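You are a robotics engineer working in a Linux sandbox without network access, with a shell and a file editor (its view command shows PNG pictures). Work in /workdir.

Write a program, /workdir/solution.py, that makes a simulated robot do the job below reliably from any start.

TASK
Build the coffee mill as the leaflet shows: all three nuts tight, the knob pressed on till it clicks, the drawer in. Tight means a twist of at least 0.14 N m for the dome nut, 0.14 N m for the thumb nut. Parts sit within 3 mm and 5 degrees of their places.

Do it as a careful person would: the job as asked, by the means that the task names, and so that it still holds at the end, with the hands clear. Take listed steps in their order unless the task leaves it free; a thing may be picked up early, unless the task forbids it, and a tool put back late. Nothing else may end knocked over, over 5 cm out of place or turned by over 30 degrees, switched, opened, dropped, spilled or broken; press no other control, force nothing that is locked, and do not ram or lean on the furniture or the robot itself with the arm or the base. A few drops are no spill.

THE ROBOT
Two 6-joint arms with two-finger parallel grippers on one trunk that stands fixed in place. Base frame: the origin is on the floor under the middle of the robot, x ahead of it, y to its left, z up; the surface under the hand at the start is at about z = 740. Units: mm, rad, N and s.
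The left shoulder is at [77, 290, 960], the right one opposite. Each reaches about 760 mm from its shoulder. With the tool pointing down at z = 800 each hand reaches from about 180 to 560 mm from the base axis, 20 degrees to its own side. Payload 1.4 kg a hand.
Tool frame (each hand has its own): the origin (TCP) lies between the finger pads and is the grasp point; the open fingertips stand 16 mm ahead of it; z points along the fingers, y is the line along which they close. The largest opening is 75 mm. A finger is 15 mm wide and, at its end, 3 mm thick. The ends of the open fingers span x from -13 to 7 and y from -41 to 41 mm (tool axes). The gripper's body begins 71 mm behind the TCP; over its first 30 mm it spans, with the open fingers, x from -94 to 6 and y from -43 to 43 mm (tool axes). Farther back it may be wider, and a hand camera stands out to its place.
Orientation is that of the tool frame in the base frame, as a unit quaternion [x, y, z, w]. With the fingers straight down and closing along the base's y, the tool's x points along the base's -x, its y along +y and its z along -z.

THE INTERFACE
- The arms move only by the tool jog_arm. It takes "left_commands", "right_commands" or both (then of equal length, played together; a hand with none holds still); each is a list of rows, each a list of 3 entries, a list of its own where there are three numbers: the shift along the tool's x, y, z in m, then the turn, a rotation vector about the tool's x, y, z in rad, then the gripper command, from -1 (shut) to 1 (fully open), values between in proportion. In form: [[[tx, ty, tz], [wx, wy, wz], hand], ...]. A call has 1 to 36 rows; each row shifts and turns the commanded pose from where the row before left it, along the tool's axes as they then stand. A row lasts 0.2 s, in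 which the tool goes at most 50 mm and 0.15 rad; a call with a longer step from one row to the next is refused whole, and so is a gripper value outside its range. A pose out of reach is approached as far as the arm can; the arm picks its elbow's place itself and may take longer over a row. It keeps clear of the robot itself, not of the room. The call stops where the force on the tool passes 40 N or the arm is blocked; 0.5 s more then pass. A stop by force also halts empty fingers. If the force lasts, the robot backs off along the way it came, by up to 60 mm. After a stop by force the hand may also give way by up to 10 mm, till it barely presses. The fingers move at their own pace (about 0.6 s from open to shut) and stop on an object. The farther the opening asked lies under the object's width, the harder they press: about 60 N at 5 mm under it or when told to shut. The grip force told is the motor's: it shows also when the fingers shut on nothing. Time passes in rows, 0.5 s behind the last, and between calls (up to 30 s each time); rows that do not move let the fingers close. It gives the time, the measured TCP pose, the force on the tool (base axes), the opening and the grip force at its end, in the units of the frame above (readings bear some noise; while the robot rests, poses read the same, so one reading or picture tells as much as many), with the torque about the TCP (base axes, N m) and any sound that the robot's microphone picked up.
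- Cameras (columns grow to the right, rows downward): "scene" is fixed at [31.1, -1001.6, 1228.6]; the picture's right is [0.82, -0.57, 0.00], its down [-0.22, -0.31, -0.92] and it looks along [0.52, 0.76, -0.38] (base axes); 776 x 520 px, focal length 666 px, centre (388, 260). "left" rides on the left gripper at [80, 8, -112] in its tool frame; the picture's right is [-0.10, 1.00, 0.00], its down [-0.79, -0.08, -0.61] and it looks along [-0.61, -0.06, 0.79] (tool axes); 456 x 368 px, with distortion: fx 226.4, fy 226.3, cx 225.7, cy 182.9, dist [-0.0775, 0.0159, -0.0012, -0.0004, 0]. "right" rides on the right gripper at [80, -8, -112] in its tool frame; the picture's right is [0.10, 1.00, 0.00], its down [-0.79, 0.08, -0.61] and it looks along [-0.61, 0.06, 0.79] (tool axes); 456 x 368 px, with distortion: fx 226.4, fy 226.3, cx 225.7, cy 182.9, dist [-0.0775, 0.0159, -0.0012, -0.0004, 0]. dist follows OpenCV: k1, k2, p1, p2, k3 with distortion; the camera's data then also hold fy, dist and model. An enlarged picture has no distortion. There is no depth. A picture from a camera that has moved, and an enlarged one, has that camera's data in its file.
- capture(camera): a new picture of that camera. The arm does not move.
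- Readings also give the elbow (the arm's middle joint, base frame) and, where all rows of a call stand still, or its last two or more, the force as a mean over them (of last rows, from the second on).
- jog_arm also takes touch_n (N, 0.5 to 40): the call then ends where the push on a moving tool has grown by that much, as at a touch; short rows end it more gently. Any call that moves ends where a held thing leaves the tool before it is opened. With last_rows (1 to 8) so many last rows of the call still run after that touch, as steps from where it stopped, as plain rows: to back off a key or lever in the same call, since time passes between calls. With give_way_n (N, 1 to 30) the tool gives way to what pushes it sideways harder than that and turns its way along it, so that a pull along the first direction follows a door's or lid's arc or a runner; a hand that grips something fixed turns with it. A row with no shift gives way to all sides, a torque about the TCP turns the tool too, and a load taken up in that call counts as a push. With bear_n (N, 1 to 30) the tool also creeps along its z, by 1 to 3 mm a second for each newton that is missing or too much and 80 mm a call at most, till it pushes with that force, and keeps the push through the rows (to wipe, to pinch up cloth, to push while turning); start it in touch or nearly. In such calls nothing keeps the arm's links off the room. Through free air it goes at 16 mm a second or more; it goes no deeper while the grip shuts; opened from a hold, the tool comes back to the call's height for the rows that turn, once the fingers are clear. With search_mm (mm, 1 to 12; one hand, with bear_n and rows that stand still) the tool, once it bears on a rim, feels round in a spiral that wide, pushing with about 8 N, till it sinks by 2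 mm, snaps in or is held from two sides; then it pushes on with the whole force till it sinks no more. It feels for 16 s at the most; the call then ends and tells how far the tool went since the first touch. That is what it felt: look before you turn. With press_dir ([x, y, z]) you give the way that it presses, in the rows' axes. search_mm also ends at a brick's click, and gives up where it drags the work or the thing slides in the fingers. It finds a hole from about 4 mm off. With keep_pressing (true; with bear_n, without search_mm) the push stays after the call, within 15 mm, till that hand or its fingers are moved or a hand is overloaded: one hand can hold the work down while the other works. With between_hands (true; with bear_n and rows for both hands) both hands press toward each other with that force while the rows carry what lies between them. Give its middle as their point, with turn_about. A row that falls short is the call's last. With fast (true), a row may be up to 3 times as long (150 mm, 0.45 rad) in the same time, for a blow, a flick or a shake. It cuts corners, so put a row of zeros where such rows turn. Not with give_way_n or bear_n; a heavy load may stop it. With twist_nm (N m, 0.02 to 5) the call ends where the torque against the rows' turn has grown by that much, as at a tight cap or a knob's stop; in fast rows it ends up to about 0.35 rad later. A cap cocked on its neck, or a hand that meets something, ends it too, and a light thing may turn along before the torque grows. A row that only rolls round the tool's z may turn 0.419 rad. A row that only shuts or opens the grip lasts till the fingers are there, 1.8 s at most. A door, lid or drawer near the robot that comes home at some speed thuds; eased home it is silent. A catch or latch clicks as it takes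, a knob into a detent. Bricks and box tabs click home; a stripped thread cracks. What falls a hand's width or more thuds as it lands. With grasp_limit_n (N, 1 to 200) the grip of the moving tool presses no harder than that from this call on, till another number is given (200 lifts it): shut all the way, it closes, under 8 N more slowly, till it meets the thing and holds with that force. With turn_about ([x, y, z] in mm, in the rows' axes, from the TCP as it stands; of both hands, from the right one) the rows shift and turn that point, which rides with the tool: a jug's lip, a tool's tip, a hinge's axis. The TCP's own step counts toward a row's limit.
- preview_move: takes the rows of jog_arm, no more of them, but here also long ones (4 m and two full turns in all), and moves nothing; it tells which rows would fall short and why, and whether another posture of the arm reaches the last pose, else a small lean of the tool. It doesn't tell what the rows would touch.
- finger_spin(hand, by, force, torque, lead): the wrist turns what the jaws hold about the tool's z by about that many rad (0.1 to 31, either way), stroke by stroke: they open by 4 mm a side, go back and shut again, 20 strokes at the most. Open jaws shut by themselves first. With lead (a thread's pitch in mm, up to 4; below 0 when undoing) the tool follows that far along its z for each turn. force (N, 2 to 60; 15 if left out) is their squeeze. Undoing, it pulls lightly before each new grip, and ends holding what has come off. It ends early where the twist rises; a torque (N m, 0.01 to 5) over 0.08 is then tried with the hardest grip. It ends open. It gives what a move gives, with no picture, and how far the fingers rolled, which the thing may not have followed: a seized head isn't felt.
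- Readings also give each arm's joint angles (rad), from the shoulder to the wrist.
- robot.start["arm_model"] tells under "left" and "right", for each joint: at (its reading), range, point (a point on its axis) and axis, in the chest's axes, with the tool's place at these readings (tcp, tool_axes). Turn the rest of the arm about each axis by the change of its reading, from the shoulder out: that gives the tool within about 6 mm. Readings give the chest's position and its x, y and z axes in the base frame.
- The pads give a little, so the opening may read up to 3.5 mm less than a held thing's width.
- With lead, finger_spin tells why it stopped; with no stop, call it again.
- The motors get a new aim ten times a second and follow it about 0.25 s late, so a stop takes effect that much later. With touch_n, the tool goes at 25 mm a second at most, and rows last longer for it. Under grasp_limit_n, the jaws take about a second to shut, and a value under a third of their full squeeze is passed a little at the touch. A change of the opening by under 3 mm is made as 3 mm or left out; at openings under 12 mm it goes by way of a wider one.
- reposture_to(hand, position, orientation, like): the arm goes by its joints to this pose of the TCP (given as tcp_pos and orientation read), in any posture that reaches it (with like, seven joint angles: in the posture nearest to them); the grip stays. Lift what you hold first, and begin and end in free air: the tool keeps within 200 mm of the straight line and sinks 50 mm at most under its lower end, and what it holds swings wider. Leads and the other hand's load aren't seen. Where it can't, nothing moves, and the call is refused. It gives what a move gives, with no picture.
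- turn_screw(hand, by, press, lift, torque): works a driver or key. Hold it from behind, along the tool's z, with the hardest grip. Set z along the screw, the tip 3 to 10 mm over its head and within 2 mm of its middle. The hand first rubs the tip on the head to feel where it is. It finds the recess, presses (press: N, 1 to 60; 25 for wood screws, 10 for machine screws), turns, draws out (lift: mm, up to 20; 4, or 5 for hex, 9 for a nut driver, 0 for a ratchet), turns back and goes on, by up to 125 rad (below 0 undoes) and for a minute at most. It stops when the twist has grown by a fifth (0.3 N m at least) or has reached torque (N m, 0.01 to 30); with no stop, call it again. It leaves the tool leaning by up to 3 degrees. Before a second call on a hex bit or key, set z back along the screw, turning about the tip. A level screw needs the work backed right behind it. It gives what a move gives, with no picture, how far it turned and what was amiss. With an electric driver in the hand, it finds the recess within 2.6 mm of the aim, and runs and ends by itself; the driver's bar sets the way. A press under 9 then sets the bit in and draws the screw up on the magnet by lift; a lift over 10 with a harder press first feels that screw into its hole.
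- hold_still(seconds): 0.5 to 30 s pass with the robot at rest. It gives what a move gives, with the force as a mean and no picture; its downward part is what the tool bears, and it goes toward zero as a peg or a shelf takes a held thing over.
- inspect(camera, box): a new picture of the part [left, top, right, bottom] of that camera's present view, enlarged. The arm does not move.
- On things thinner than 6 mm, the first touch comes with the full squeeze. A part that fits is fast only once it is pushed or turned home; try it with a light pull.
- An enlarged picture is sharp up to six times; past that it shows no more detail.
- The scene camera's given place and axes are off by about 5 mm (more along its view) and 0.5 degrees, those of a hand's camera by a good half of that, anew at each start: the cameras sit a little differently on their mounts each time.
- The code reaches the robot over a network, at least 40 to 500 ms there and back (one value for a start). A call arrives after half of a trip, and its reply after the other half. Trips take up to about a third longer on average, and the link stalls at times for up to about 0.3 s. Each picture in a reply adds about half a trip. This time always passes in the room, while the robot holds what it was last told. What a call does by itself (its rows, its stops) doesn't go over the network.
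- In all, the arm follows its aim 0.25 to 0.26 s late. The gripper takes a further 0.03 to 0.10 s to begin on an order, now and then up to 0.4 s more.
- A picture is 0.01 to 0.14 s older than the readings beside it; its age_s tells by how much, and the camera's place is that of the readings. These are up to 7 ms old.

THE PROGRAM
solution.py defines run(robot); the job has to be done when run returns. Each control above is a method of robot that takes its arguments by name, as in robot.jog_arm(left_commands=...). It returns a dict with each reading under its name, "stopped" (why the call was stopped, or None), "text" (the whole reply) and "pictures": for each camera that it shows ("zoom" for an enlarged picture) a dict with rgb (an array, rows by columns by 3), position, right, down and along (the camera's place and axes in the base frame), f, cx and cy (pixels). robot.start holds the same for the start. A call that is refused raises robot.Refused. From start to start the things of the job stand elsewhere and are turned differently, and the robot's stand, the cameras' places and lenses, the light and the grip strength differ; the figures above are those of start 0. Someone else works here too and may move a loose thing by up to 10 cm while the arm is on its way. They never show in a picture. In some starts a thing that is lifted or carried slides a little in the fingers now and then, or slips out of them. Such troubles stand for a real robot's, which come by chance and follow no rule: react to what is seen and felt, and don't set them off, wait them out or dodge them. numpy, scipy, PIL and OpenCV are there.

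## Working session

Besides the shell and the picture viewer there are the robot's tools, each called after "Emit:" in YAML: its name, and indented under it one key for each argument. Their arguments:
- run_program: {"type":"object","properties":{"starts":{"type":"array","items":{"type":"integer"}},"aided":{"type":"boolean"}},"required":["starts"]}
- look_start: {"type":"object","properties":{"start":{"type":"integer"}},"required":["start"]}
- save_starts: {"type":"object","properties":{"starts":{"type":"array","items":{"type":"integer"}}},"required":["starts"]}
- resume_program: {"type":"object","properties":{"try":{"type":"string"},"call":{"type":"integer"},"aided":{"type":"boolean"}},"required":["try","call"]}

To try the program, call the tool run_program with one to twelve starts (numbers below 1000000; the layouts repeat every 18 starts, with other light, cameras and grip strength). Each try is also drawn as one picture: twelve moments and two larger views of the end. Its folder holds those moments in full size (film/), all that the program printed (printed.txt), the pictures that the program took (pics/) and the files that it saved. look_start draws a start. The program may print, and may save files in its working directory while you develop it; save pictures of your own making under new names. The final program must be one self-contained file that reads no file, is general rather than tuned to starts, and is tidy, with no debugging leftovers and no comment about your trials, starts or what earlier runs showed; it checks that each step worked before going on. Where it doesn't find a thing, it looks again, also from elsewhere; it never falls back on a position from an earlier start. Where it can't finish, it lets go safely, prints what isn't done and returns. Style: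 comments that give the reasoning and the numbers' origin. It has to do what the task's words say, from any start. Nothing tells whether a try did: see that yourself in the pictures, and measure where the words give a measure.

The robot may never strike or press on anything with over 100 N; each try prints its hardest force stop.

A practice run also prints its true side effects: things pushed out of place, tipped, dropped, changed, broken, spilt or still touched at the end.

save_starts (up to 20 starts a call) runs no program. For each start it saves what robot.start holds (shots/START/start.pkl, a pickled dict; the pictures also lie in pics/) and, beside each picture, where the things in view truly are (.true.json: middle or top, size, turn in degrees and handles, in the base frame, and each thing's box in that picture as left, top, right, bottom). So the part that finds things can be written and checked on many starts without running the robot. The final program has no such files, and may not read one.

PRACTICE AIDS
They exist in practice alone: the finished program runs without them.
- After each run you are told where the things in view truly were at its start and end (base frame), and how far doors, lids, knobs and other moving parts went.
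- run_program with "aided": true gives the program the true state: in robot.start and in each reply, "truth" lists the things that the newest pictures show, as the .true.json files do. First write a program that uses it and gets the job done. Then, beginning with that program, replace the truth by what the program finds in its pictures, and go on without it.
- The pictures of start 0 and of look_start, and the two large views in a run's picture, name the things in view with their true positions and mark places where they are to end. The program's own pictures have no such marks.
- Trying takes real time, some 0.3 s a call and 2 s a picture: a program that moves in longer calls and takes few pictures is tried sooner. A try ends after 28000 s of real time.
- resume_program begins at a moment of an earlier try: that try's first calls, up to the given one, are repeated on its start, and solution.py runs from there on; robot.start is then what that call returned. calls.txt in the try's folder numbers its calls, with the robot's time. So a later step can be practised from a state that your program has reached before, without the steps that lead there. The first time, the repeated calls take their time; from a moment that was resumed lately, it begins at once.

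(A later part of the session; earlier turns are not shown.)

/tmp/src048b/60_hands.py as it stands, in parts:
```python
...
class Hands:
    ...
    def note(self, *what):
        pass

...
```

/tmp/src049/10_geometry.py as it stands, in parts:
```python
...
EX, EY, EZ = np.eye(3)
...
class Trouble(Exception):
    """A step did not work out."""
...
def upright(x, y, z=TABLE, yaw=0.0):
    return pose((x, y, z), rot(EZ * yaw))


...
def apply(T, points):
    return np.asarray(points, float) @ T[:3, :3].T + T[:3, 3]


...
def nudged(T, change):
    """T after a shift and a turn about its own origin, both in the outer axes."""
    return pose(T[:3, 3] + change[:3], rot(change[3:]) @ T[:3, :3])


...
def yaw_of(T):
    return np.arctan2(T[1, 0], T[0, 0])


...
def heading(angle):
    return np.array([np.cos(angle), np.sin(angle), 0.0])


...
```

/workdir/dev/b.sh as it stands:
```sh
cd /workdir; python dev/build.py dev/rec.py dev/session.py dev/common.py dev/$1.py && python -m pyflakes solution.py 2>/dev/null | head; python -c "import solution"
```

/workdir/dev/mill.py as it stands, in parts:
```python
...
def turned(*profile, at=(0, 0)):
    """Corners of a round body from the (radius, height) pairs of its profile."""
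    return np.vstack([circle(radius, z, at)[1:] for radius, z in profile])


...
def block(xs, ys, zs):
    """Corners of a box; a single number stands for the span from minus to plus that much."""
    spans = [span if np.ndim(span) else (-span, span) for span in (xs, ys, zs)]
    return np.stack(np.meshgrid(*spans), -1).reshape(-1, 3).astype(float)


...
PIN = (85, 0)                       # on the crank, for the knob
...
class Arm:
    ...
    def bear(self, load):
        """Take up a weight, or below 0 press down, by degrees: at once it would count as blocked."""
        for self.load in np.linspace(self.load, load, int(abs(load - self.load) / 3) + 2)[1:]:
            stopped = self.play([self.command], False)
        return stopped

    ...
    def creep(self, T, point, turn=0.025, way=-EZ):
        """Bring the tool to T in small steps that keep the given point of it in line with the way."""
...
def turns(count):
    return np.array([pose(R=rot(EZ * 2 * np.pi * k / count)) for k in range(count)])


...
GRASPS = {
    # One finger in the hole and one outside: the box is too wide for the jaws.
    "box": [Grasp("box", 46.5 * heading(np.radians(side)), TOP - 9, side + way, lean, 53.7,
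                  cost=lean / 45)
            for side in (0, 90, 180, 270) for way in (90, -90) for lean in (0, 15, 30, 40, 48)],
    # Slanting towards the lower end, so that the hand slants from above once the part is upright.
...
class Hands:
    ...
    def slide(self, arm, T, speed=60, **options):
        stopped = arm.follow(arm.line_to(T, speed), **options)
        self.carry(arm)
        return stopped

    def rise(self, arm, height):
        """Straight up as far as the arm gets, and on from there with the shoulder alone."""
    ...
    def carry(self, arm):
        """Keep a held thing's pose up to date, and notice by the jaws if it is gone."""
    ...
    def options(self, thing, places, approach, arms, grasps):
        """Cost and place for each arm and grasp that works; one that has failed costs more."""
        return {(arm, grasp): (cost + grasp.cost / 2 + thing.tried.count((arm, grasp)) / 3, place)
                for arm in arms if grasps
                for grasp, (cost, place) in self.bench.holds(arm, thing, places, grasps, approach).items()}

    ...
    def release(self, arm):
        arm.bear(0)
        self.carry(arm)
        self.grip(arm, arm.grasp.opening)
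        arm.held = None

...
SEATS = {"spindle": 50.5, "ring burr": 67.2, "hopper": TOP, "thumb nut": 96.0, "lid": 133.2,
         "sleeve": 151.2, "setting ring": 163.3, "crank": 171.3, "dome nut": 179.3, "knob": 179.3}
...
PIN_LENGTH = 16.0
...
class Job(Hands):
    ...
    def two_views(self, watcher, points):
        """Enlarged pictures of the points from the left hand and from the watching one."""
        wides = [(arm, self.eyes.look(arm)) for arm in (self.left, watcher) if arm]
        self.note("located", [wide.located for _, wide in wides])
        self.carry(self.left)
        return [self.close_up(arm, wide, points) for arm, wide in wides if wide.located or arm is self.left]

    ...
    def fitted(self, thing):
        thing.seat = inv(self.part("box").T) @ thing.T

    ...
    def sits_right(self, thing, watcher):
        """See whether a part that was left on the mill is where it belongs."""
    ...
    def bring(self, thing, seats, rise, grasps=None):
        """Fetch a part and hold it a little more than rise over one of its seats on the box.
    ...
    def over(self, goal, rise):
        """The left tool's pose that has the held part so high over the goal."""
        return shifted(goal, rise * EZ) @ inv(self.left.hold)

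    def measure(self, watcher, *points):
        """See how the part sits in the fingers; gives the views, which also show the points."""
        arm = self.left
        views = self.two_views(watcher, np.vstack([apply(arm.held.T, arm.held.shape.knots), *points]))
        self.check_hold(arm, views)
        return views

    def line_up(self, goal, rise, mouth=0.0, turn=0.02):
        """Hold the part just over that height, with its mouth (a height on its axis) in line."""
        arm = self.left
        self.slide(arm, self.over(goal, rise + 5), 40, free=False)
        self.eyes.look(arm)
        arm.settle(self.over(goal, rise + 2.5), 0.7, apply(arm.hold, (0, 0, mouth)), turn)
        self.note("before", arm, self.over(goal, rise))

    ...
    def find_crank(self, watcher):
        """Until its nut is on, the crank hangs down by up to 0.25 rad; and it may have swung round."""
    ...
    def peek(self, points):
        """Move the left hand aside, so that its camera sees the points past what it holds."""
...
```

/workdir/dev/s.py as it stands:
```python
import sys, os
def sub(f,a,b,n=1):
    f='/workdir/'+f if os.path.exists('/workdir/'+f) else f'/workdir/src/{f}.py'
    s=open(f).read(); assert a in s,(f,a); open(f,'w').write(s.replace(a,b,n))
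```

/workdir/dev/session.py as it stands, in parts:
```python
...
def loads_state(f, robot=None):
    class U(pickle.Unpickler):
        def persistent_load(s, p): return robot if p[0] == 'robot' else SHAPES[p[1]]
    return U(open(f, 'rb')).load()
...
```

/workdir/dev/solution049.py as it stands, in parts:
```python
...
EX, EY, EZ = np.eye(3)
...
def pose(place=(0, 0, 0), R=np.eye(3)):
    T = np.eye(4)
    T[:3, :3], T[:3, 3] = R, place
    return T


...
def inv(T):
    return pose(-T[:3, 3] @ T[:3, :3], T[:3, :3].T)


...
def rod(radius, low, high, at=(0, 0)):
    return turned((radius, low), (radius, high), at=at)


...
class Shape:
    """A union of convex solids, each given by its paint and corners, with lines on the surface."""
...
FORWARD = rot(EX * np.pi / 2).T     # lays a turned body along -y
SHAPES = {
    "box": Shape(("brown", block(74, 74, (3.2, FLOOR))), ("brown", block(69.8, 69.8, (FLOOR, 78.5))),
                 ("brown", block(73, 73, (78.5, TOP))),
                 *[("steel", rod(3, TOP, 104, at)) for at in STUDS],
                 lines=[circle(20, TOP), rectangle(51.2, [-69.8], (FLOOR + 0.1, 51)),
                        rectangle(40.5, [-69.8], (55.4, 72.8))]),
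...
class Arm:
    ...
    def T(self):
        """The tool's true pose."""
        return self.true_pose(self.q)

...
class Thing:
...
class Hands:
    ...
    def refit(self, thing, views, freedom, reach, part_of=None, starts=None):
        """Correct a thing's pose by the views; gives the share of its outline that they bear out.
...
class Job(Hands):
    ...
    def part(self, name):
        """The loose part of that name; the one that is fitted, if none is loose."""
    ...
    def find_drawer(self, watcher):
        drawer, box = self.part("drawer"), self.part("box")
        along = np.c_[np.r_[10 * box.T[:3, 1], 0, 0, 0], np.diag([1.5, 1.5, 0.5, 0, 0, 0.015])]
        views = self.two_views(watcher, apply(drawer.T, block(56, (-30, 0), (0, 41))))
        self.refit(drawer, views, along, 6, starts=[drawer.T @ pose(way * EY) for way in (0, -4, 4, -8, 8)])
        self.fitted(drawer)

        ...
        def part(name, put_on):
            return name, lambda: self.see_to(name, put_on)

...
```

```bash
cd /workdir; for d in runs/048*; do echo "== $d"; awk '/plan knob/{f=1} /plan drawer/{f=0} f' $d/out.txt | grep -E "plan knob|inside|stuck|before|seat|left \[|\] left|TROUBLE" | cut -c1-190 | head -12; done
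```

```text
== runs/048_start100
[1197 1896s] plan knob 3 5 relay (np.float64(1.7), 'right', 7, array([ 654.89, -368.75,  748.99,  -82.99,   76.  ]), '->', array([ 376.39,  -39.46,  748.99, -116.29,   76.  ])) cpu 164
[1223 1946s] plan knob 9 5 direct (np.float64(0.89), 'left', 7, array([ 387.56,  -32.4 ,  748.99, -117.34,   76.  ]), '->', array([316.2 , 138.63, 918.87,  -0.01,   1.21])) cpu 168
[1232 1970s] shut left [ 0.27 -0.84  0.64  0.08  0.03 -0.22] F [0.8 0.1 0. ] w 28.2 
[1234 1973s] lifted left [ 0.25  0.25  0.43 -0.37 -0.27  0.  ] F [-0.2  0.3 -1. ] w 28.2 
[1256 2006s] before left [ 0.26  0.06  3.1  -0.07  0.03  0.1 ] F [1.  0.1 0.3] w 28.0 
[1261 2011s] inside left [ 0.24  0.03 -1.06 -0.06  0.27  0.02] F [ 0.9 -0.1 -0.7] w 28.0  0
[1264 2014s] pressed left [-0.62  0.32  1.17 -0.01  0.    0.06] F [-1.  -0.4  2.9] w 28.0 
[1268 2014s] seat [-0.85 -0.74  1.39 -0.03  1.14]
[1276 2020s] left [-1.13 -1.21  0.37  0.3   0.78] [ 83.12 -21.51 179.67 158.79   0.78]
[1283 2039s] shut left [ 0.55  0.09  0.97  0.05 -0.08  0.31] F [ 0.4 -0.5  0.3] w 28.0 
[1284 2042s] push left [ 0.39 -0.21  0.97  0.05 -0.08  0.31] F [ 0.9 -0.5  3.2] w 28.0  12 [86.3   0.07  8.59]
[1285 2045s] push left [ 0.39 -0.21  0.97  0.05 -0.08  0.31] F [ 0.8 -0.5  2.8] w 28.0 heard: snap 20 [86.59 -0.3   7.24]
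== runs/048_start101
== runs/048_start103
[1156 1867s] plan knob 5 5 relay (np.float64(2.53), 'right', 3, array([ 310.08, -403.18,  748.99,  123.45,   76.  ]), '->', array([ 279.46,  -76.39,  748.99, -153.71,   76.  ])) cpu 167
[1169 1899s] !! TROUBLE the knob has slipped out of the fingers @ press_knob>see_to>set_knob>bring>fetch>put_down>go>travel>carry | 
[1222 2012s] plan knob 10 5 direct (np.float64(0.84), 'left', 7, array([ 351.46, -253.41,  748.99, -166.48,   76.  ]), '->', array([271.99,  77.94, 917.26, -24.2 ,   1.37])) cpu 196
[1242 2051s] shut left [ 0.23 -0.25  1.04 -0.18  0.49 -0.36] F [ 2.8 -1.6  0.6] w 28.1 
[1244 2053s] lifted left [ 1.08  0.22 -6.9   0.24  0.18  0.11] F [ 0.5 -1.6 -2. ] w 28.1 
[1269 2088s] before left [-0.22  0.31  1.73 -0.21  0.1   0.08] F [ 0.1 -0.3  0. ] w 28.3 
[1274 2093s] inside left [-0.26  0.49 -0.45 -0.29  0.07  0.14] F [ 0.2 -0.4 -0.9] w 28.3  0
[1277 2097s] pressed left [ 0.74 -0.08  1.22 -0.47 -0.15  0.15] F [ 0.8 -0.2  4. ] w 28.3 
[1281 2097s] seat [ 1.88 -2.36  2.44  1.66  2.07]
[1289 2103s] left [ 2.09 -3.1  -0.13 -0.05  1.83] [ 79.25  35.39 179.17 144.39   1.83]
[1297 2123s] shut left [-0.58 -0.33  0.   -0.21  0.36 -0.04] F [ 0.4  0.6 -0.8] w 28.1 
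[1298 2126s] push left [-0.06  0.07 -0.   -0.21  0.36 -0.04] F [1.1 0.  3.2] w 28.1  12 [87.15  1.61  9.74]
== runs/048_start104
== runs/048_start105
[1346 2240s] plan knob 4 5 relay (np.float64(2.72), 'right', 3, array([ 340.81, -387.78,  748.99,   88.62,   76.  ]), '->', array([373.61, -39.46, 748.99, 116.29,  76.  ])) cpu 247
[1364 2277s] plan knob 10 5 direct (np.float64(2.16), 'left', 0, array([372.25, -41.21, 748.99, 114.2 ,  76.  ]), '->', array([322.71, 119.3 , 917.79,   9.11,   1.37])) cpu 250
[1378 2305s] shut left [ 0.41 -0.64  0.69 -0.    0.06  0.07] F [ 1.3 -1.2  0.5] w 28.1 
[1380 2308s] lifted left [-1.49  1.78 -3.5   0.25  0.34  0.06] F [ 1.2 -0.1 -1.3] w 28.1 
[1405 2338s] before left [-0.69 -0.24  6.17 -0.42 -0.6  -0.28] F [-0.6 -0.4  1.3] w 28.1 
[1413 2346s] inside left [ 0.49  0.09 -1.13 -0.09  0.89 -0.04] F [ 0.1 -1.6 -0.6] w 28.1  0
[1416 2349s] pressed left [ 0.13 -0.73  1.09 -0.24  0.17 -0.14] F [-0.8  0.7  2.3] w 28.1 
[1420 2349s] seat [-0.14 -0.98  1.69  0.79  0.85]
[1428 2355s] left [-0.16 -1.58 -0.01 -1.34  0.57] [ 86.92   6.64 179.29 166.99   0.57]
[1435 2372s] shut left [-0.38 -0.85  0.62 -0.21 -0.05  0.15] F [-1.1  1.1  0.3] w 28.1 
[1436 2375s] push left [ 0.12 -0.07  0.62 -0.21 -0.05  0.15] F [0.7 1.5 2.7] w 28.1  12 [86.13  1.03  9.06]
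[1437 2378s] push left [ 0.12 -0.07  0.62 -0.21 -0.05  0.15] F [-0.2  0.8  2.1] w 28.1 heard: snap 20 [86.48  0.63  6.98]
== runs/048_start106
[1029 1940s] plan knob 2 5 direct (np.float64(2.31), 'left', 0, array([ 281.68, -106.22,  748.99,   74.66,   76.  ]), '->', array([276.81, 131.14, 918.38,  -1.88,   1.79])) cpu 135
[1038 1961s] shut left [-0.4  -0.12  1.1  -0.17  0.2  -0.  ] F [ 1.  -1.2  0.9] w 28.1 
[1040 1964s] lifted left [-0.47  1.07 -3.91  0.53  0.42  0.12] F [ 2.  -2.1 -1.2] w 28.1 
[1065 2006s] before left [ 0.03  0.02  1.23 -0.39  0.42  0.12] F [-0.2  0.2 -0.2] w 28.1 
[1072 2015s] inside left [ 0.37  0.08 -0.22 -0.3   0.91  0.09] F [0.2 0.3 0.7] w 28.1  0
[1075 2019s] pressed left [-0.15 -0.66  0.79 -0.73  0.1   0.08] F [ 0.4 -1.   2.6] w 28.1 
[1079 2019s] seat [-0.22 -1.6   1.07 -0.05  3.14]
[1087 2028s] left [-0.31 -2.03 -0.03  0.07  0.64] [ 82.18 -21.73 179.27 163.68   0.64]
[1094 2050s] shut left [ 0.27 -0.19 -0.87 -0.    0.16 -0.04] F [0.9 0.  0.4] w 28.1 
[1095 2054s] push left [ 0.27 -0.2  -0.87 -0.    0.16 -0.04] F [ 0.2 -0.4  3.1] w 28.1  12 [86.25  1.88  9.22]
[1096 2057s] push left [ 0.27 -0.2  -0.87 -0.    0.16 -0.04] F [0.6 0.4 2.4] w 28.1 heard: snap 20 [86.6   1.64  7.73]
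[1097 2060s] swung left [0. 0. 0. 0. 0. 0.] F [-0.1  0.2 -0.2] w 28.1  [16.48 -0.02]
== runs/048_start90
[1100 1767s] plan knob 2 5 relay (np.float64(2.49), 'right', 1, array([ 300.49, -334.73,  748.99,  110.65,   76.  ]), '->', array([ 369.46,  -46.39,  748.99, -153.71,   76.  ])) cpu 137
[1120 1807s] plan knob 8 5 direct (np.float64(1.48), 'left', 5, array([ 368.97,  -49.54,  748.99, -154.97,   76.  ]), '->', array([306.87, 127.49, 917.21,  -3.36,   0.8 ])) cpu 140
[1136 1840s] shut left [ 0.59 -0.28  1.27 -0.09 -0.16 -0.01] F [-0.8  0.5 -0.5] w 28.1 
[1138 1843s] lifted left [ 0.04 -0.25 -3.31  0.16  0.12  0.05] F [ 0.  -0.5 -1.8] w 28.1 
[1164 1881s] before left [ 0.04 -0.19  0.2  -0.02  0.76  0.11] F [ 1.   0.1 -1.1] w 28.1 
[1172 1889s] inside left [ 0.11 -0.08 -1.91 -0.16  0.61  0.08] F [ 0.   0.7 -1. ] w 28.1  0
[1175 1892s] pressed left [ 0.39 -0.06  0.52 -0.31  0.02 -0.04] F [1.5 1.3 4. ] w 28.1 
[1179 1892s] seat [-0.13 -0.87  1.77 -1.1   0.75]
[1187 1898s] left [-0.28 -1.57  0.02 -0.75  0.94] [ 85.91  -9.32 179.32 156.16   0.94]
[1197 1919s] shut left [ 0.37 -0.32 -1.02  0.19  0.68 -0.13] F [ 1.6 -0.9  2.1] w 28.0 
[1198 1922s] push left [ 0.38 -0.3  -1.02  0.19  0.68 -0.13] F [ 1.2 -1.6  3. ] w 28.0  12 [85.87  0.68  9.53]
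[1199 1926s] push left [ 0.38 -0.31 -1.02  0.19  0.68 -0.13] F [-0.3  0.2  3.5] w 28.0 heard: snap 20 [85.53  0.35  7.98]
== runs/048_start91
[1073 1819s] plan knob 4 5 relay (np.float64(2.06), 'right', 3, array([ 399.57, -312.81,  748.99,  126.06,   76.  ]), '->', array([ 339.46,  -46.39,  748.99, -153.71,   76.  ])) cpu 170
[1095 1862s] plan knob 8 5 direct (np.float64(1.07), 'left', 6, array([ 340.29,  -48.32,  748.99, -151.54,   76.  ]), '->', array([282.17, 136.41, 918.54,  -2.07,   1.29])) cpu 173
[1107 1892s] shut left [ 1.01 -0.18  0.77  0.01 -0.18  0.08] F [-0.6  0.6 -0.3] w 28.2 
[1109 1895s] lifted left [ 0.59 -0.84  0.68 -0.29 -0.15 -0.03] F [-0.8  0.  -0.5] w 28.2 
[1135 1937s] before left [-0.3  -0.6   5.1  -0.14 -0.99 -0.14] F [-0.1  0.  -0.9] w 28.2 
[1142 1944s] inside left [ 0.13 -0.07 -0.06  0.17  0.19 -0.08] F [ 0.8 -0.4 -0.2] w 28.2  0
[1145 1948s] pressed left [-0.09 -0.84  0.41 -0.33  0.25 -0.12] F [0.2 0.4 3.6] w 28.2 
[1149 1948s] seat [-0.11 -1.64  1.25 -0.16  0.72]
[1157 1955s] left [-0.41 -1.52  0.02 -0.02  0.98] [ 81.39 -25.5  179.32 160.72   0.98]
[1165 1975s] shut left [-0.42  0.31 -0.38  0.07  0.07  0.01] F [0.4 0.4 0. ] w 28.2 
[1166 1978s] push left [-0.38  0.35 -0.38  0.07  0.07  0.01] F [ 0.5 -0.6  3.4] w 28.2  12 [86.04  1.77  8.66]
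[1167 1982s] push left [-0.38  0.35 -0.38  0.07  0.07  0.01] F [-0.3  0.1  0.9] w 28.2 heard: snap 20 [86.44  1.54  7.5 ]
== runs/048_start93
[1191 1856s] plan knob 8 5 relay (np.float64(2.0), 'right', 6, array([ 398.97, -328.07,  748.99,  -12.63,   76.  ]), '->', array([ 376.39,  -39.46,  748.99, -123.71,   76.  ])) cpu 148
[1216 1906s] plan knob 6 5 direct (np.float64(1.53), 'left', 5, array([ 371.6 ,  -32.13,  748.99, -103.65,   76.  ]), '->', array([310.03, 117.87, 917.79,  -3.03,   0.93])) cpu 151
[1220 1920s] !! TROUBLE the knob is not where it should be @ press_knob>see_to>set_knob>bring>fetch>pick>take>find_again>miss | 
[1271 2009s] plan knob 10 5 direct (np.float64(0.88), 'left', 7, array([ 375.65,  -41.9 ,  748.99, -121.86,   76.  ]), '->', array([309.86, 117.91, 917.79, -18.02,   0.93])) cpu 174
[1279 2043s] shut left [ 0.71  0.26  0.54 -0.11  0.12  0.04] F [ 0.3  0.5 -0.8] w 27.9 
[1281 2046s] lifted left [ 1.57 -2.14  1.46 -0.45 -0.24 -0.02] F [ 0.9 -0.8 -1.2] w 27.9 
[1303 2079s] before left [-0.11 -0.37  3.12  0.25 -0.03 -0.15] F [ 0.9 -0.5  0.1] w 27.9 
[1312 2088s] inside left [ 0.25  0.43 -0.    0.18  0.03  0.02] F [ 0.2  0.5 -0.3] w 27.9  0
[1315 2091s] pressed left [-0.04  0.39  0.37  0.12  0.06  0.03] F [0.3 0.2 3.2] w 27.9 
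[1319 2091s] seat [ 0.24 -0.47  0.6  -0.58  1.17]
[1327 2097s] left [ 0.5  -1.52 -0.88 -0.14  1.93] [ 85.78  -6.18 178.42 143.19   1.93]
[1334 2116s] shut left [-0.08  0.66  0.23 -0.06  0.05  0.16] F [0.7 0.1 0.2] w 27.9 
== runs/048_start94
[97 210s] plan knob 7 0 relay (np.float64(1.61), 'left', 2, array([331.2 ,   7.97, 748.99, -52.85,  76.  ]), '->', array([431.08, 270.  , 748.99,  86.29,  76.  ])) cpu 78
[110 242s] shut left [ 0.32 -0.38  0.83 -0.37 -0.41 -0.02] F [ 0.5  0.7 -0.1] w 28.1 
[112 246s] lifted left [-0.87 -0.27 -0.92  0.06 -0.01 -0.34] F [ 1.2 -0.8 -0.3] w 28.1 
[117 265s] down left [-0.14 -0.63 -0.93 -0.28  0.26 -0.03] F [-1.   0.3  2.3] w 28.1 
[1203 2315s] plan knob 4 5 direct (np.float64(2.24), 'left', 0, array([431.04, 269.85, 748.99,  88.87,  76.  ]), '->', array([269.73, 107.92, 917.71,   4.16,   1.31])) cpu 198
[1211 2335s] shut left [ 0.39 -0.31  1.24 -0.09 -0.09  0.18] F [-0.3 -0.2  0.2] w 28.1 
[1213 2339s] lifted left [-1.66 -0.11 -1.93  0.01  0.37 -0.01] F [ 0.3 -0.1 -0.7] w 28.1 
[1238 2381s] before left [ 1.55 -0.66  0.9   0.02  0.04  0.34] F [ 0.9  1.3 -0.2] w 28.1 
[1248 2394s] inside left [ 0.38 -0.8  -0.49 -0.28 -0.65 -0.07] F [ 0.  -0.1 -1.2] w 28.1  0
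[1251 2398s] pressed left [ 0.31 -2.07  0.76 -0.84 -0.72 -0.7 ] F [0.4 0.3 4.5] w 28.1 
[1255 2398s] seat [ 0.41 -2.33  0.52 -1.64  2.99]
[1263 2407s] left [-0.19 -3.48  0.02 -1.25  1.17] [ 85.93  -9.81 179.32 167.49   1.17]
== runs/048_start95
[1322 2177s] plan knob 8 5 relay (np.float64(1.84), 'right', 3, array([ 419.15, -497.62,  748.99,  147.22,   76.  ]), '->', array([ 309.46,  -46.39,  748.99, -153.71,   76.  ])) cpu 224
[1345 2221s] plan knob 9 5 direct (np.float64(0.88), 'left', 7, array([ 314.64,  -46.23,  748.99, -160.31,   76.  ]), '->', array([299.18,  95.82, 917.89, -11.21,   0.71])) cpu 227
[1355 2252s] shut left [-0.8  -0.67  0.46  0.01  0.3  -0.47] F [-0.5  0.4  0.4] w 28.0 
[1357 2254s] lifted left [ 1.35 -2.24  1.52 -0.51 -0.42 -0.03] F [ 0.7 -1.   0. ] w 28.0 
[1381 2294s] before left [-0.1   0.18  2.94  0.07 -0.62  0.22] F [-0.9  0.1 -0.4] w 28.0 
[1384 2296s] inside left [ 0.81 -0.25  0.34  0.56  1.07  0.17] F [ 0.9  0.2 -1.3] w 28.0  0
[1387 2300s] pressed left [-0.65 -1.49  4.36 -0.66 -0.82 -0.49] F [-0.1  0.5  3.5] w 28.0 
[1391 2300s] seat [ 0.8  -2.87  5.33  0.06  1.98]
[1399 2306s] left [ 1.19  1.12  7.66 -0.1   0.08] [ 79.1  -21.97 186.96 143.32   0.08]
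[1399 2306s] !! TROUBLE the knob does not sit right @ press_knob>see_to>set_knob>set_home | heard: thud, thud
[1458 2412s] !! TROUBLE the knob is not where it should be @ press_knob>see_to>sits_right>miss | 
[1514 2530s] plan knob 0 5 relay None cpu 270
== runs/048_start96
[1056 1781s] plan knob 10 5 direct (np.float64(1.99), 'left', 5, array([410.68, -61.29, 748.99, -34.38,  76.  ]), '->', array([282.14, 113.85, 916.94,  -7.49,   1.32])) cpu 160
[1063 1799s] shut left [ 0.81  0.45  0.64 -0.09  0.    0.15] F [ 1.2 -0.3 -0.1] w 28.3 
[1065 1802s] lifted left [-0.84  0.05 -5.48  0.51  0.4  -0.01] F [-0.7  1.  -1. ] w 28.3 
[1088 1833s] before left [ 0.06 -0.17  2.66  0.18 -0.14  0.  ] F [-0.3 -0.4 -0.2] w 28.3 
[1096 1842s] inside left [-1.66 -0.28 -1.08 -0.12  0.31  0.05] F [ 0.4 -0.3 -1.1] w 28.3  0
[1099 1846s] pressed left [-0.78 -0.04  0.45 -0.11 -0.26  0.1 ] F [-0.5 -0.7  2.6] w 28.3 
[1103 1846s] seat [-0.46 -0.72  1.43  0.69  0.8 ]
[1111 1853s] left [-0.48 -1.28 -1.01  0.33  2.04] [ 87.04  -6.73 178.29 159.8    2.04]
[1118 1873s] shut left [-0.29  0.54 -0.72 -0.05  0.04  0.16] F [ 0.8 -0.4  0.6] w 28.0 
[1119 1876s] push left [-0.44  0.38 -0.72 -0.05  0.04  0.16] F [-0.4 -0.8  2.2] w 28.0  12 [85.93  0.12  8.87]
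[1120 1880s] push left [-0.44  0.38 -0.72 -0.05  0.04  0.16] F [-0.9  0.6  3. ] w 28.0 heard: snap 20 [86.44 -0.1   7.23]
[1121 1882s] swung left [0. 0. 0. 0. 0. 0.] F [-0.7 -0.1  0.5] w 28.0  [ 6.02 -0.22]
```

```bash
cd /workdir; export OMP_NUM_THREADS=1 OPENBLAS_NUM_THREADS=1; STRIP=1 sh dev/b.sh e8; cat > dev/t88.py <<'E'
import sys,glob; sys.path.insert(0,'/workdir')
import solution as S
from solution import *
SHAPES['pull']=Shape(("steel", rod(8.8, 18, 28, (0, 21.5)) @ FORWARD),("steel", rod(5, 9, 18, (0, 21.5)) @ FORWARD))
for f in sorted(glob.glob('cases/knob/*_drawer.pkl'),key=lambda f:'shut' in f):
    job,th,views=loads_state(f); box=job.part('box'); T0=th.T.copy()
    got=[]; job.two_views=lambda *a: views; job.note=lambda *a: got.append(a[3]) if a[0]=='refit' else None
    job.find_drawer(None); old=th.seat[:3,3].copy(); T1=th.T.copy()
    out=[]
    for Ts in (T0,T1):
        pull=Thing('pull',Ts); along = np.c_[np.r_[10 * box.T[:3, 1], 0, 0, 0], np.diag([1.0, 1.0, 0.5, 0, 0, 0.0])]
        b=job.refit(pull,views,along,4,th,starts=[Ts @ pose(way * EY) for way in (0, -4, 4, -8, 8)])
        out+=[(inv(box.T)@pull.T)[:3,3].round(1),round(b,2)]
    print(f[15:-4],len(views),'guess',(inv(box.T)@T0)[1,3].round(1),'whole',old.round(1),round(got[0],2),'pull',*out)
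E
python dev/t88.py; cp dev/solution049.py solution.py
```

```text
Traceback (most recent call last):
  File "/workdir/dev/t88.py", line 14, in <module>
    print(f[15:-4],len(views),'guess',(inv(box.T)@T0)[1,3].round(1),'whole',old.round(1),round(got[0],2),'pull',*out)
                                                                                               ~~~^^^
IndexError: list index out of range
```

```bash
cd /workdir; export OMP_NUM_THREADS=1 OPENBLAS_NUM_THREADS=1; sh dev/b.sh e8; python dev/t88.py; cp dev/solution049.py solution.py
```

```text
start100_1384_set_drawer 2 guess -110.7 whole [  -0.7 -109.8   11.3] 0.53 pull [  -0.4 -110.    11.9] 0.47 [  -0.6 -110.    11.6] 0.44
start103_1550_set_drawer 2 guess -108.8 whole [  -0.6 -109.    12.3] 0.6 pull [  -0.3 -109.1   12.7] 0.77 [  -0.5 -109.1   12.5] 0.76
start93_1454_set_drawer 2 guess -108.1 whole [   1.  -108.7   11.7] 0.66 pull [   1.2 -108.9   11.8] 0.45 [   1.1 -108.9   11.8] 0.43
start96_1227_set_drawer 2 guess -107.2 whole [   0.6 -106.7   11.8] 0.64 pull [   1.  -106.7   12.5] 0.72 [   0.6 -106.8   11.9] 0.71
start105_1534_set_drawer 2 guess -106.9 whole [   1.1 -106.3   11.3] 0.62 pull [   1.3 -106.5   11.8] 0.42 [   1.2 -106.6   11.7] 0.43
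start106_1186_set_drawer 2 guess -109.1 whole [   0.6 -109.8   11.3] 0.57 pull [   0.8 -110.    11. ] 0.74 [   0.7 -110.    10.8] 0.79
start94_1340_set_drawer 2 guess -107.1 whole [  -0.8 -107.1   12.2] 0.69 pull [  -0.5 -107.3   12.7] 0.69 [  -0.7 -107.3   12.3] 0.65
start91_1267_set_drawer 2 guess -108.0 whole [   0.  -108.3   11.7] 0.61 pull [  -0.5 -108.4   11. ] 0.62 [  -0.5 -108.5   10.9] 0.63
start90_1293_set_drawer 2 guess -106.1 whole [  -0.6 -106.3   12.3] 0.58 pull [  -0.1 -106.4   13.3] 0.51 [  -0.2 -106.4   13.3] 0.5
start100_1398_shut_drawer 1 guess -73.5 whole [ -0.2 -68.2  11.6] 0.43 pull [ -0.5 -69.3  11.7] 0.48 [ -0.4 -69.5  11.9] 0.51
start91_1280_shut_drawer 1 guess -72.1 whole [ -0.1 -59.   11.7] 0.42 pull [ -0.2 -69.4  12.2] 0.56 [ -0.2 -69.4  12.2] 0.56
start105_1548_shut_drawer 1 guess -72.9 whole [  0.8 -75.6  11.3] 0.43 pull [  0.4 -69.1  11.8] 0.57 [  0.5 -69.1  11.7] 0.56
start96_1241_shut_drawer 1 guess -70.6 whole [  0.6 -69.4  12. ] 0.37 pull [  0.7 -69.5  12. ] 0.64 [  0.6 -69.5  12.2] 0.64
start94_1354_shut_drawer 1 guess -72.1 whole [  0.4 -69.8  12.3] 0.52 pull [  0.4 -69.7  12.4] 0.61 [  0.6 -69.8  12.6] 0.6
start100_1460_shut_drawer 1 guess -72.0 whole [ -0.3 -69.3  11.3] 0.48 pull [ -0.5 -69.1  11.5] 0.52 [ -0.5 -69.2  11.7] 0.52
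start106_1200_shut_drawer 1 guess -72.9 whole [  0.6 -69.5  11.5] 0.56 pull [  0.4 -69.3  11.7] 0.55 [  0.4 -69.4  11.8] 0.57
start91_1339_shut_drawer 1 guess -71.8 whole [ -0.4 -76.   11.6] 0.38 pull [ -0.3 -69.5  12.2] 0.59 [ -0.3 -69.4  12. ] 0.54
start90_1307_shut_drawer 1 guess -72.9 whole [ -0.5 -68.8  12.5] 0.41 pull [ -0.5 -69.7  12.7] 0.49 [ -0.4 -69.8  12.9] 0.52
start103_1564_shut_drawer 1 guess -72.3 whole [ -1.1 -76.3  12.3] 0.41 pull [ -1.1 -69.5  12.7] 0.54 [ -0.8 -69.5  12.6] 0.52
start93_1469_shut_drawer 1 guess -72.1 whole [  0.3 -69.3  12.2] 0.38 pull [ -0.2 -69.4  12.1] 0.71 [ -0.  -69.6  12.5] 0.73
```

```bash
cd /workdir; cat > /tmp/p1.py <<'E'
import sys; sys.path.insert(0,'dev')
from s import sub
sub('26_parts','''    # Details of the box and of the spindle that are measured by themselves.
''','''    # Details of the box, the spindle and the drawer that are measured by themselves.
''')
sub('26_parts','''                    ("steel", turned((2.9, 128.5), (2.9, 133.7), (2.1, 134.5)))),
}
''','''                    ("steel", turned((2.9, 128.5), (2.9, 133.7), (2.1, 134.5)))),
    "pull": Shape(("steel", rod(8.8, 18, 28, (0, 21.5)) @ FORWARD),
                  ("steel", rod(5, 9, 18, (0, 21.5)) @ FORWARD)),
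}
''')
sub('76_top','''        drawer, box = self.part("drawer"), self.part("box")
        along = np.c_[np.r_[10 * box.T[:3, 1], 0, 0, 0], np.diag([1.5, 1.5, 0.5, 0, 0, 0.015])]
        views = self.two_views(watcher, apply(drawer.T, block(56, (-30, 0), (0, 41))))
        self.refit(drawer, views, along, 6, starts=[drawer.T @ pose(way * EY) for way in (0, -4, 4, -8, 8)])
        self.fitted(drawer)
''','''        """By its bright pull: the edges of its panel look like those of the box."""
        drawer, box = self.part("drawer"), self.part("box")
        pull = Thing("pull", drawer.T)
        along = np.c_[np.r_[10 * box.T[:3, 1], 0, 0, 0], np.diag([1, 1, 0.5, 0, 0, 0])]
        views = self.two_views(watcher, apply(drawer.T, block(56, (-30, 0), (0, 41))))
        self.refit(pull, views, along, 4, drawer, [pull.T @ pose(way * EY) for way in (0, -4, 4, -8, 8)])
        drawer.T = pull.T
        self.fitted(drawer)
''')
sub('76_top','''        """Push it in by its knob with the shut fingers, slowly at the end."""''','''        """Push it in by its pull with the shut fingers, slowly at the end."""''')
sub('50_plan','the front one is taken beside its knob.','the front one is taken beside its pull.')
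sub('76_top','''        crank = self.part("crank")
        seat = pose((*PIN, SEATS[name] - SEATS["crank"]))
        goal, watcher = self.bring(self.part(name), crank.seat @ seat @ turns(24), PIN_LENGTH + 12)
        # From the side alone, it can't be told how far the crank has swung.
        self.peek(apply(crank.T @ seat, np.vstack([rod(r, 0, PIN_LENGTH) for r in (3, 12)])))
        self.find_crank(watcher)
        goal = upright(*(crank.T @ seat)[:3, 3], yaw_of(goal))
        self.slide(self.left, self.over(goal, PIN_LENGTH + 15), free=False)
        self.measure(watcher)
        self.set_home(goal, watcher, 30, PIN_LENGTH, 6)
''','''        """The crank swings away from a knob that misses the pin, so each try finds it anew."""
        arm, knob, crank = self.left, self.part(name), self.part("crank")
        seat = pose((*PIN, SEATS[name] - SEATS["crank"]))
        seats = crank.seat @ seat @ turns(24)
        # From the side alone, it can't be told how far the crank has swung; so, if it can be
        # done, the knob is held in such a way that the hand's camera looks steeply down.
        steep = [grasp for grasp in GRASPS[name] if (grasp.T @ arm.mount)[2, 2] < -0.9]
        if not self.options(knob, self.part("box").T @ seats, (PIN_LENGTH + 20) * EZ, [arm], steep):
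            steep = None
        goal, watcher = self.bring(knob, seats, PIN_LENGTH + 12, steep)
        for k in range(6):
            self.peek(apply(crank.T @ seat, np.vstack([rod(r, 0, PIN_LENGTH) for r in (3, 12)])))
            self.find_crank(watcher)
            goal = upright(*(crank.T @ seat)[:3, 3] + 0.8 * round_about(k), yaw_of(goal))
            self.slide(arm, self.over(goal, PIN_LENGTH + 15), free=False)
            self.measure(watcher)
            self.line_up(goal, PIN_LENGTH)
            if self.dip(self.over(goal, PIN_LENGTH - 6)):
                self.press_down(goal, watcher)
                return self.leave(watcher, 30)
            self.slide(arm, self.over(goal, PIN_LENGTH + 24), free=False)
        raise Trouble("the knob does not go onto its pin")
''')
sub('72_mill','''    def enter(self, goal, watcher, rise, depth, mouth=0.0, turn=0.02, twist=0.0):
''','''    def dip(self, inside, mouth=0.0, turn=0.02, push=False):
        """Creep down to the tool's pose inside; gives whether the part's mouth has got there."""
        arm = self.left
        point = apply(arm.hold, (0, 0, mouth))
        if not arm.creep(inside, point, 1.3 * turn) and push:
            arm.bear(arm.load - 4)
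            arm.bear(arm.load + 4)
        self.carry(arm)
        self.note("dipped", arm, inside)
        return apply(arm.T - inside, point)[2] < 1.2

    def enter(self, goal, watcher, rise, depth, mouth=0.0, turn=0.02, twist=0.0):
''')
sub('72_mill','''            # Steps of the golden angle spread the tries evenly over a disc.
            aim = nudged(goal, np.r_[0.6 * np.sqrt(max(k - 1, 0)) * heading(2.4 * k),
                                     twist * (k // 2) * (-1) ** k * EZ])
''','''            aim = nudged(goal, np.r_[0.6 * round_about(k, 1), twist * (k // 2) * (-1) ** k * EZ])
''')
sub('72_mill','''            if not arm.creep(inside, point, 1.3 * turn) and not twist:
                arm.bear(arm.load - 4)
                arm.bear(arm.load + 4)
            self.carry(arm)
            if (apply(arm.T, point) - apply(inside, point))[2] < 1.2:
                self.note("inside", arm, inside, k)
                return
            self.note("stuck", arm, inside)
''','''            if self.dip(inside, mouth, turn, push=not twist):
                return
''')
sub('72_mill','''    def set_home(self, goal, watcher, clear, *narrow, **how):
        """Lower the held part through its last narrow place and press it onto its seat. Then leave
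        it there, rise clear of the mill, and see that it sits right."""
        arm, thing, weight = self.left, self.left.held, self.left.load
        for _ in range(2):
            self.enter(goal, watcher, *narrow, **how)
            self.slide(arm, self.over(goal, 0), 30, free=False)
            arm.bear(-4)
            self.note("pressed", arm, self.over(goal, 0))
            self.measure(watcher)
            self.note("seat", inv(goal) @ thing.T)
            if thing.T[2, 3] - goal[2, 3] < (6 if thing.name == "knob" else 2):
                break
            arm.bear(weight)
        self.release(arm)
        self.fitted(thing)
        self.rise(arm, clear + 8)
        if not self.sits_right(thing, watcher):
            raise Trouble(f"the {thing.name} does not sit right")
''','''    def press_down(self, goal, watcher):
        """Press the held part lightly onto its seat; gives how far it is seen to stand over it."""
        arm = self.left
        self.slide(arm, self.over(goal, 0), 30, free=False)
        arm.bear(-4)
        self.note("pressed", arm, self.over(goal, 0))
        self.measure(watcher)
        self.note("seat", inv(goal) @ arm.held.T)
        return arm.held.T[2, 3] - goal[2, 3]

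    def leave(self, watcher, clear):
        """Let go of the held part, rise clear of the mill, and see that it sits right."""
        arm, thing = self.left, self.left.held
        self.release(arm)
        self.fitted(thing)
        self.rise(arm, clear + 8)
        if not self.sits_right(thing, watcher):
            raise Trouble(f"the {thing.name} does not sit right")

    def set_home(self, goal, watcher, clear, *narrow, **how):
        """Lower the held part through its last narrow place, and leave it on its seat."""
        weight = self.left.load
        for _ in range(2):
            self.enter(goal, watcher, *narrow, **how)
            if self.press_down(goal, watcher) < 2:
                break
            self.left.bear(weight)
        self.leave(watcher, clear)
''')
sub('80_run','for tries in range(6):','for tries in range(8):')
E
python /tmp/p1.py; cat src/10_geometry.py | sed -n 1,131p; grep -n "2\.4" src/*.py
```

```text
"""Builds the coffee mill in the leaflet's order.

The arms' readings are off by millimetres and degrees, while the parts fit to under a millimetre.
So the speckled table is mapped first, and each later hand picture is laid onto that map to get the
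hand's true pose. Models of the parts are fitted to the pictures' edges to find them, to see how
they sit in the fingers, and to check them on the mill. The left hand builds; the right one passes
parts, watches from the side and holds the crank. A step that fails is begun again with empty
hands and a new look at the whole table. Units are mm, rad, N and s unless said otherwise.
"""

from functools import cached_property, lru_cache
from itertools import combinations, groupby, product

import cv2
import numpy as np
from scipy.linalg import block_diag
from scipy.spatial import ConvexHull
from scipy.spatial.transform import Rotation

TABLE = 740.0                       # height of the table top, from the task
EX, EY, EZ = np.eye(3)
QUARTER_TURN = np.array([[0.0, 1.0], [-1.0, 0.0]])
POSE_STEPS = np.array([1e-2] * 3 + [1e-4] * 3)      # for finite differences


class Trouble(Exception):
    """A step did not work out."""


# ---------------------------------------------------------------------------------------------
# Geometry. Poses are 4 x 4 matrices in mm; a small change of pose is (shift, rotation vector).
# ---------------------------------------------------------------------------------------------

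def first(entry):
    return entry[0]


def rot(vector):
    return cv2.Rodrigues(np.asarray(vector, float))[0]


def rotvec(R):
    sine = np.array([R[2, 1] - R[1, 2], R[0, 2] - R[2, 0], R[1, 0] - R[0, 1]]) / 2
    size, cosine = norm(sine), (np.trace(R) - 1) / 2
    if cosine < -0.9:               # the sine says little about the axis near half a turn
        return Rotation.from_matrix(R).as_rotvec()
    return sine * (np.arctan2(size, cosine) / size) if size > 1e-9 else sine


def norm(v):
    return np.linalg.norm(v, axis=-1)


def unit(v):
    return v / np.maximum(norm(v), 1e-9)[..., None]


def wrap(angle, period=2 * np.pi):
    return (angle + period / 2) % period - period / 2


def clockwise(start, end, back=0.5):
    """The turn from one heading to another, as a nut is tightened, or up to so far back."""
    return (start - end + back) % (2 * np.pi) - back


def pose(place=(0, 0, 0), R=np.eye(3)):
    T = np.eye(4)
    T[:3, :3], T[:3, 3] = R, place
    return T


def upright(x, y, z=TABLE, yaw=0.0):
    return pose((x, y, z), rot(EZ * yaw))


def inv(T):
    return pose(-T[:3, 3] @ T[:3, :3], T[:3, :3].T)


def apply(T, points):
    return np.asarray(points, float) @ T[:3, :3].T + T[:3, 3]


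def shifted(T, shift):
    return pose(T[:3, 3] + shift, T[:3, :3])


def nudged(T, change):
    """T after a shift and a turn about its own origin, both in the outer axes."""
    return pose(T[:3, 3] + change[:3], rot(change[3:]) @ T[:3, :3])


def change_between(A, B):
    return np.r_[B[:3, 3] - A[:3, 3], rotvec(B[:3, :3] @ A[:3, :3].T)]


def yaw_of(T):
    return np.arctan2(T[1, 0], T[0, 0])


def tilt_of(T):
    return np.arccos(np.clip(T[2, 2], -1, 1))


def heading(angle):
    return np.array([np.cos(angle), np.sin(angle), 0.0])


def hand_axes(yaw, lean=0.0):
    """Fingers down, leaning out towards the heading yaw, with the camera behind them."""
    return rot(EZ * yaw) @ rot(-EY * lean) @ np.diag([-1.0, 1.0, -1.0])


def lever(axes, pivots, point):
    """Change of a pose at the point (6 x n) for a unit turn about each of the axes."""
    return np.vstack([np.cross(axes, point - pivots).T, np.transpose(axes)])


def gently(count):
    """The parts of a way that so many steps reach, with a gentle start and end."""
    speeds = np.minimum(np.minimum(np.arange(count), np.arange(count)[::-1]) * 0.4 + 0.3, 1)
    return np.cumsum(speeds) / speeds.sum()


def slopes(function, steps):
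    """Value and Jacobian of a function of a small change, by finite differences."""
    value = function(np.zeros(len(steps)))
    return value, np.stack([(function(d) - value) / d.sum() for d in np.diag(steps)], -1)


src/60_hands.py:41:        elsewhere = np.sin(2.4 * self.surveys) * np.array([0.2, 0, 0, 0, 0, 0.2])
src/74_nuts.py:81:            aim = upright(*seat[:3, 3] + 0.8 * np.sqrt(k) * heading(2.4 * k), first - 0.05)
```

```bash
cd /workdir; cat > /tmp/p2.py <<'E'
import sys; sys.path.insert(0,'dev')
from s import sub
sub('10_geometry','''def hand_axes(yaw, lean=0.0):
''','''def round_about(k):
    """Where to aim at the k-th try: steps of the golden angle spread the tries evenly over a disc."""
    return np.sqrt(k) * heading(2.4 * k)


def hand_axes(yaw, lean=0.0):
''')
sub('72_mill','round_about(k, 1)','round_about(max(k - 1, 0))')
sub('74_nuts','0.8 * np.sqrt(k) * heading(2.4 * k)','0.8 * round_about(k)')
E
python /tmp/p2.py; export OMP_NUM_THREADS=1 OPENBLAS_NUM_THREADS=1; sed -n 70,95p src/74_nuts.py; sh dev/b.sh e8; cat > dev/t89.py <<'E'
import sys,glob; sys.path.insert(0,'/workdir')
from solution import *
job,_,_=loads_state(sorted(glob.glob('cases/knob/*knob.pkl'))[0])
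for k,g in enumerate(GRASPS['knob']): print(k,'fingers dip %d'%np.degrees(np.arcsin(-g.T[2,2])),'camera', (g.T@job.left.mount)[2,2].round(3))
E
python dev/t89.py; nproc; sed -n 1,200p dev/mock.py
```

```text
        arm, start = self.left, self.left.T
        tug = 9 * start[:3, 1] + 3 * EZ
        self.slide(arm, shifted(start, tug), 30, free=False)
        self.note("tug", arm, start)
        return (arm.T - start)[:3, 3] @ unit(tug) < 4.5

    def start_nut(self, seat, clear):
        """Set the held nut on the tip of its thread, which is so long, and turn it till it catches."""
        arm, nut = self.left, self.left.held
        first, last = self.free_turn(nut, seat)
        for k in range(6):
            aim = upright(*seat[:3, 3] + 0.8 * round_about(k), first - 0.05)
            arm.follow(arm.arc_to(arm.T, nut.T[:3, 3], clockwise(first - 0.05, yaw_of(nut.T), 1.5), 0.12))
            self.line_up(aim, clear)
            arm.creep(self.over(aim, clear - 0.5), arm.hold[:3, 3])
            self.note("on tip", arm, self.over(aim, clear))
            # Under a light push, and stirred a little, its chamfer finds the tip.
            tool = arm.T
            arm.bear(-3)
            arm.follow([arm.angles(shifted(tool, 1.2 * heading(angle) * (angle < 6.5)), 0.0)
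                        for angle in np.arange(0, 8, 0.7)], free=False)
            self.carry(arm)
            self.note("wiggled", arm, self.over(aim, clear))
            nut.T, arm.held = shifted(aim, (clear - 1.2) * EZ), None
            self.fitted(nut)
            self.stroke(nut, seat, last, 0.12)
0 fingers dip 13 camera 0.399
1 fingers dip -6 camera 0.688
2 fingers dip -21 camera 0.852
3 fingers dip -31 camera 0.929
4 fingers dip 13 camera -0.782
5 fingers dip 34 camera -0.947
6 fingers dip 48 camera -0.996
7 fingers dip 58 camera -0.992
1
"""mock.py START [fail rate] [seed]: the whole job on an ideal robot with ideal eyes, to find slips of the pen"""
import sys, os, glob, pickle, random, time, traceback; sys.path.insert(0,'/workdir')
import solution as S
from solution import *
start=sys.argv[1]; rate=float(sys.argv[2]) if len(sys.argv)>2 else 0; random.seed(int(sys.argv[3]) if len(sys.argv)>3 else 0)
START,table,poses=loads_state(f'/workdir/cases/L{int(start)%18}.pkl')
d=f'/tmp/mock{start}'; os.makedirs(d,exist_ok=True); os.chdir(d)
chance=lambda p=1: random.random()<rate*p
class Robot:
    class Refused(Exception): pass
    def __init__(s):
        s.start=START; s.t=0; s.state={}; s.twists=0
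    def hold_still(s,seconds): return s.reply()
    def reply(s,stopped=None,text='',torque=0):
        r={'time':s.t,'stopped':stopped,'text':text}
        for side,(q,c,w) in s.state.items():
            T=job.arms[side=='right'].chain.forward(q)
            r.update({f'{side}_joint angles':np.insert(q,2,0),f'{side}_tcp_pos':T[:3,3],f'{side}_orientation':Rotation.from_matrix(T[:3,:3]).as_quat(),f'{side}_grip_width':w,f'{side}_wrist_force':np.zeros(3),f'{side}_wrist_torque':np.array([0,0,torque])})
        return r
    def jog_arm(s,left_commands=None,right_commands=None,**o):
        side='left' if left_commands else 'right'; arm=job.arms[side=='right']; rows=left_commands or right_commands; ch=arm.chain
        q,c,w=s.state[side]; T=ch.forward(c); k=3 if o.get('fast') else 1; assert len(rows)<=36
        callers=[f.name for f in traceback.extract_stack()]
        if 'twist_nm' in o and (s.twists+1)%N==0: rows=rows[:4]
        for t,r,g in rows:
            assert norm(np.array(t))<=0.05*k and norm(np.array(r))<=0.15*k,(t,r,callers)
            T=T@pose(np.array(t)*1000,rot(r))
            for _ in range(3): c=c+np.linalg.solve(ch.jacobian(c),change_between(ch.forward(c),T))
            eff=c-arm.lift_at(c); q=np.clip(q,eff-Arm.BAND,eff+Arm.BAND); s.t+=0.2
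        s.t+=0.8; stopped=None; torque=0
        if g>-1: w=(g+1)*37.5
        elif w>0.1 and (w>arm.width-0.01) and ('take' in callers or 'hold_crank' in callers): w=arm.grasp.width-1.8
        elif 'stroke' in callers or 'set_dome_nut' in callers[-4:] and 'grip' in callers: w=19.5 if not chance(0.1) else 5
        elif 'shut_drawer' in callers: w=0
        elif arm.held and 'travel' in callers and chance(): w=0
        if 'twist_nm' in o:
            s.twists+=1
            if s.twists%N==0: stopped='twist'; c=q.copy()
        if 'tighten' in callers: torque=0.45
        if 'caught' in callers and not chance(5): q=s.state[side][0]
        if 'creep' in callers and 'enter' in callers and s.jam: q=s.state[side][0]
        s.state[side]=(q,c,w)
        return s.reply(stopped,'heard: snap' if 'push' in callers and random.random()<0.5 else '',torque)
    jam=False
N=17
class V: located=True
Eyes.look=lambda s,arm: V; Hands.close_up=lambda s,*a: V
S.fit=lambda shape,T,*a,**k: (T,0.1 if chance(0.3) else 0.8); S.agreement=lambda *a,**k: np.zeros(1)
def seek_thing(th,*a):
    if th.fallen and th.name in UPSET and random.random()<0.4 and not th.upset and not getattr(th,'done',0): th.done=1; return 0.8,th.lay(random.choice(UPSET[th.name])[0])
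    if th.fallen and all(abs(th.lay(t)[2,2]-th.T[2,2])>0.001 for t in [None]+[e[0] for e in UPSET.get(th.name,[])]):
        return 0.8,th.lay((69.5,0,0) if th.name=='ring burr' and tilt_of(th.T)>1.3 else None)
    return 0.1 if chance() else 0.8,th.T
S.seek_thing=seek_thing; S.snap=lambda *a,**k: None
_e=Job.enter
def enter(s,*a,**k):
    Robot.jam=chance(2)
    try: return _e(s,*a,**k)
    finally: Robot.jam=False
Job.enter=enter
def take_stock(s):
    if not s.bench.things:
        pool=[Thing(*p) for p in poses]
        for th in s.stock[:]:
            o=[x for x in pool if x.name==th.name]
            if o: th.T=o[0].T; pool.remove(o[0])
    for th in s.stock[1:]:
        if th.seat is not None: th.T=s.stock[0].T@th.seat
        elif th.fallen or th.T is None or th.T[2,3]>TABLE+45:
            th.T=upright(450,-100)@resting(th.name) if th.T is None else th.T
            th.T=th.lay(); s.bench.things=[t for t in s.stock if t.T is not None]
            if s.bench.room(th.shape,th.T,[th])<3: th.T=pose(s.spots(th)[60])@resting(th.name)
            s.look_closer(th,[th.T])
    s.bench.things=[t for t in s.stock if t.T is not None]
Hands.take_stock=take_stock
_r=Bench.route
def route(s,arm,goal,wanted):
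    got=_r(s,arm,goal,wanted)
    if got is None:
        print('\nno route',round(wanted),arm.side,arm.held and arm.held.name,arm.q,goal,show(arm.T),show(arm.true_pose(goal)),'rooms',list(s.headroom(arm,[arm.T,arm.true_pose(goal)])),s.apart(arm,arm.q),s.apart(arm,goal))
        keep=dict(job.__dict__); S._P(open(f'/tmp/noroute{start}.pkl','wb')).dump((s,arm,goal))
    return got
Bench.route=route
robot=Recorder(Robot()); job=Job(robot); job.eyes.map=table
for arm in job.arms: robot.robot.state[arm.side]=(arm.q.copy(),arm.q.copy(),75.)
for n,f in job.steps():
    t0=robot.t; ok=job.attempt(n,f); print(n,ok,round(robot.t-t0),end='; ',flush=True)
    if not ok: break
job.retire(); print('\nend',round(robot.t),'cpu',round(time.process_time()))
print(''.join(l[:200]+'\n' for l in open('out.txt') if '!!' in l))
```

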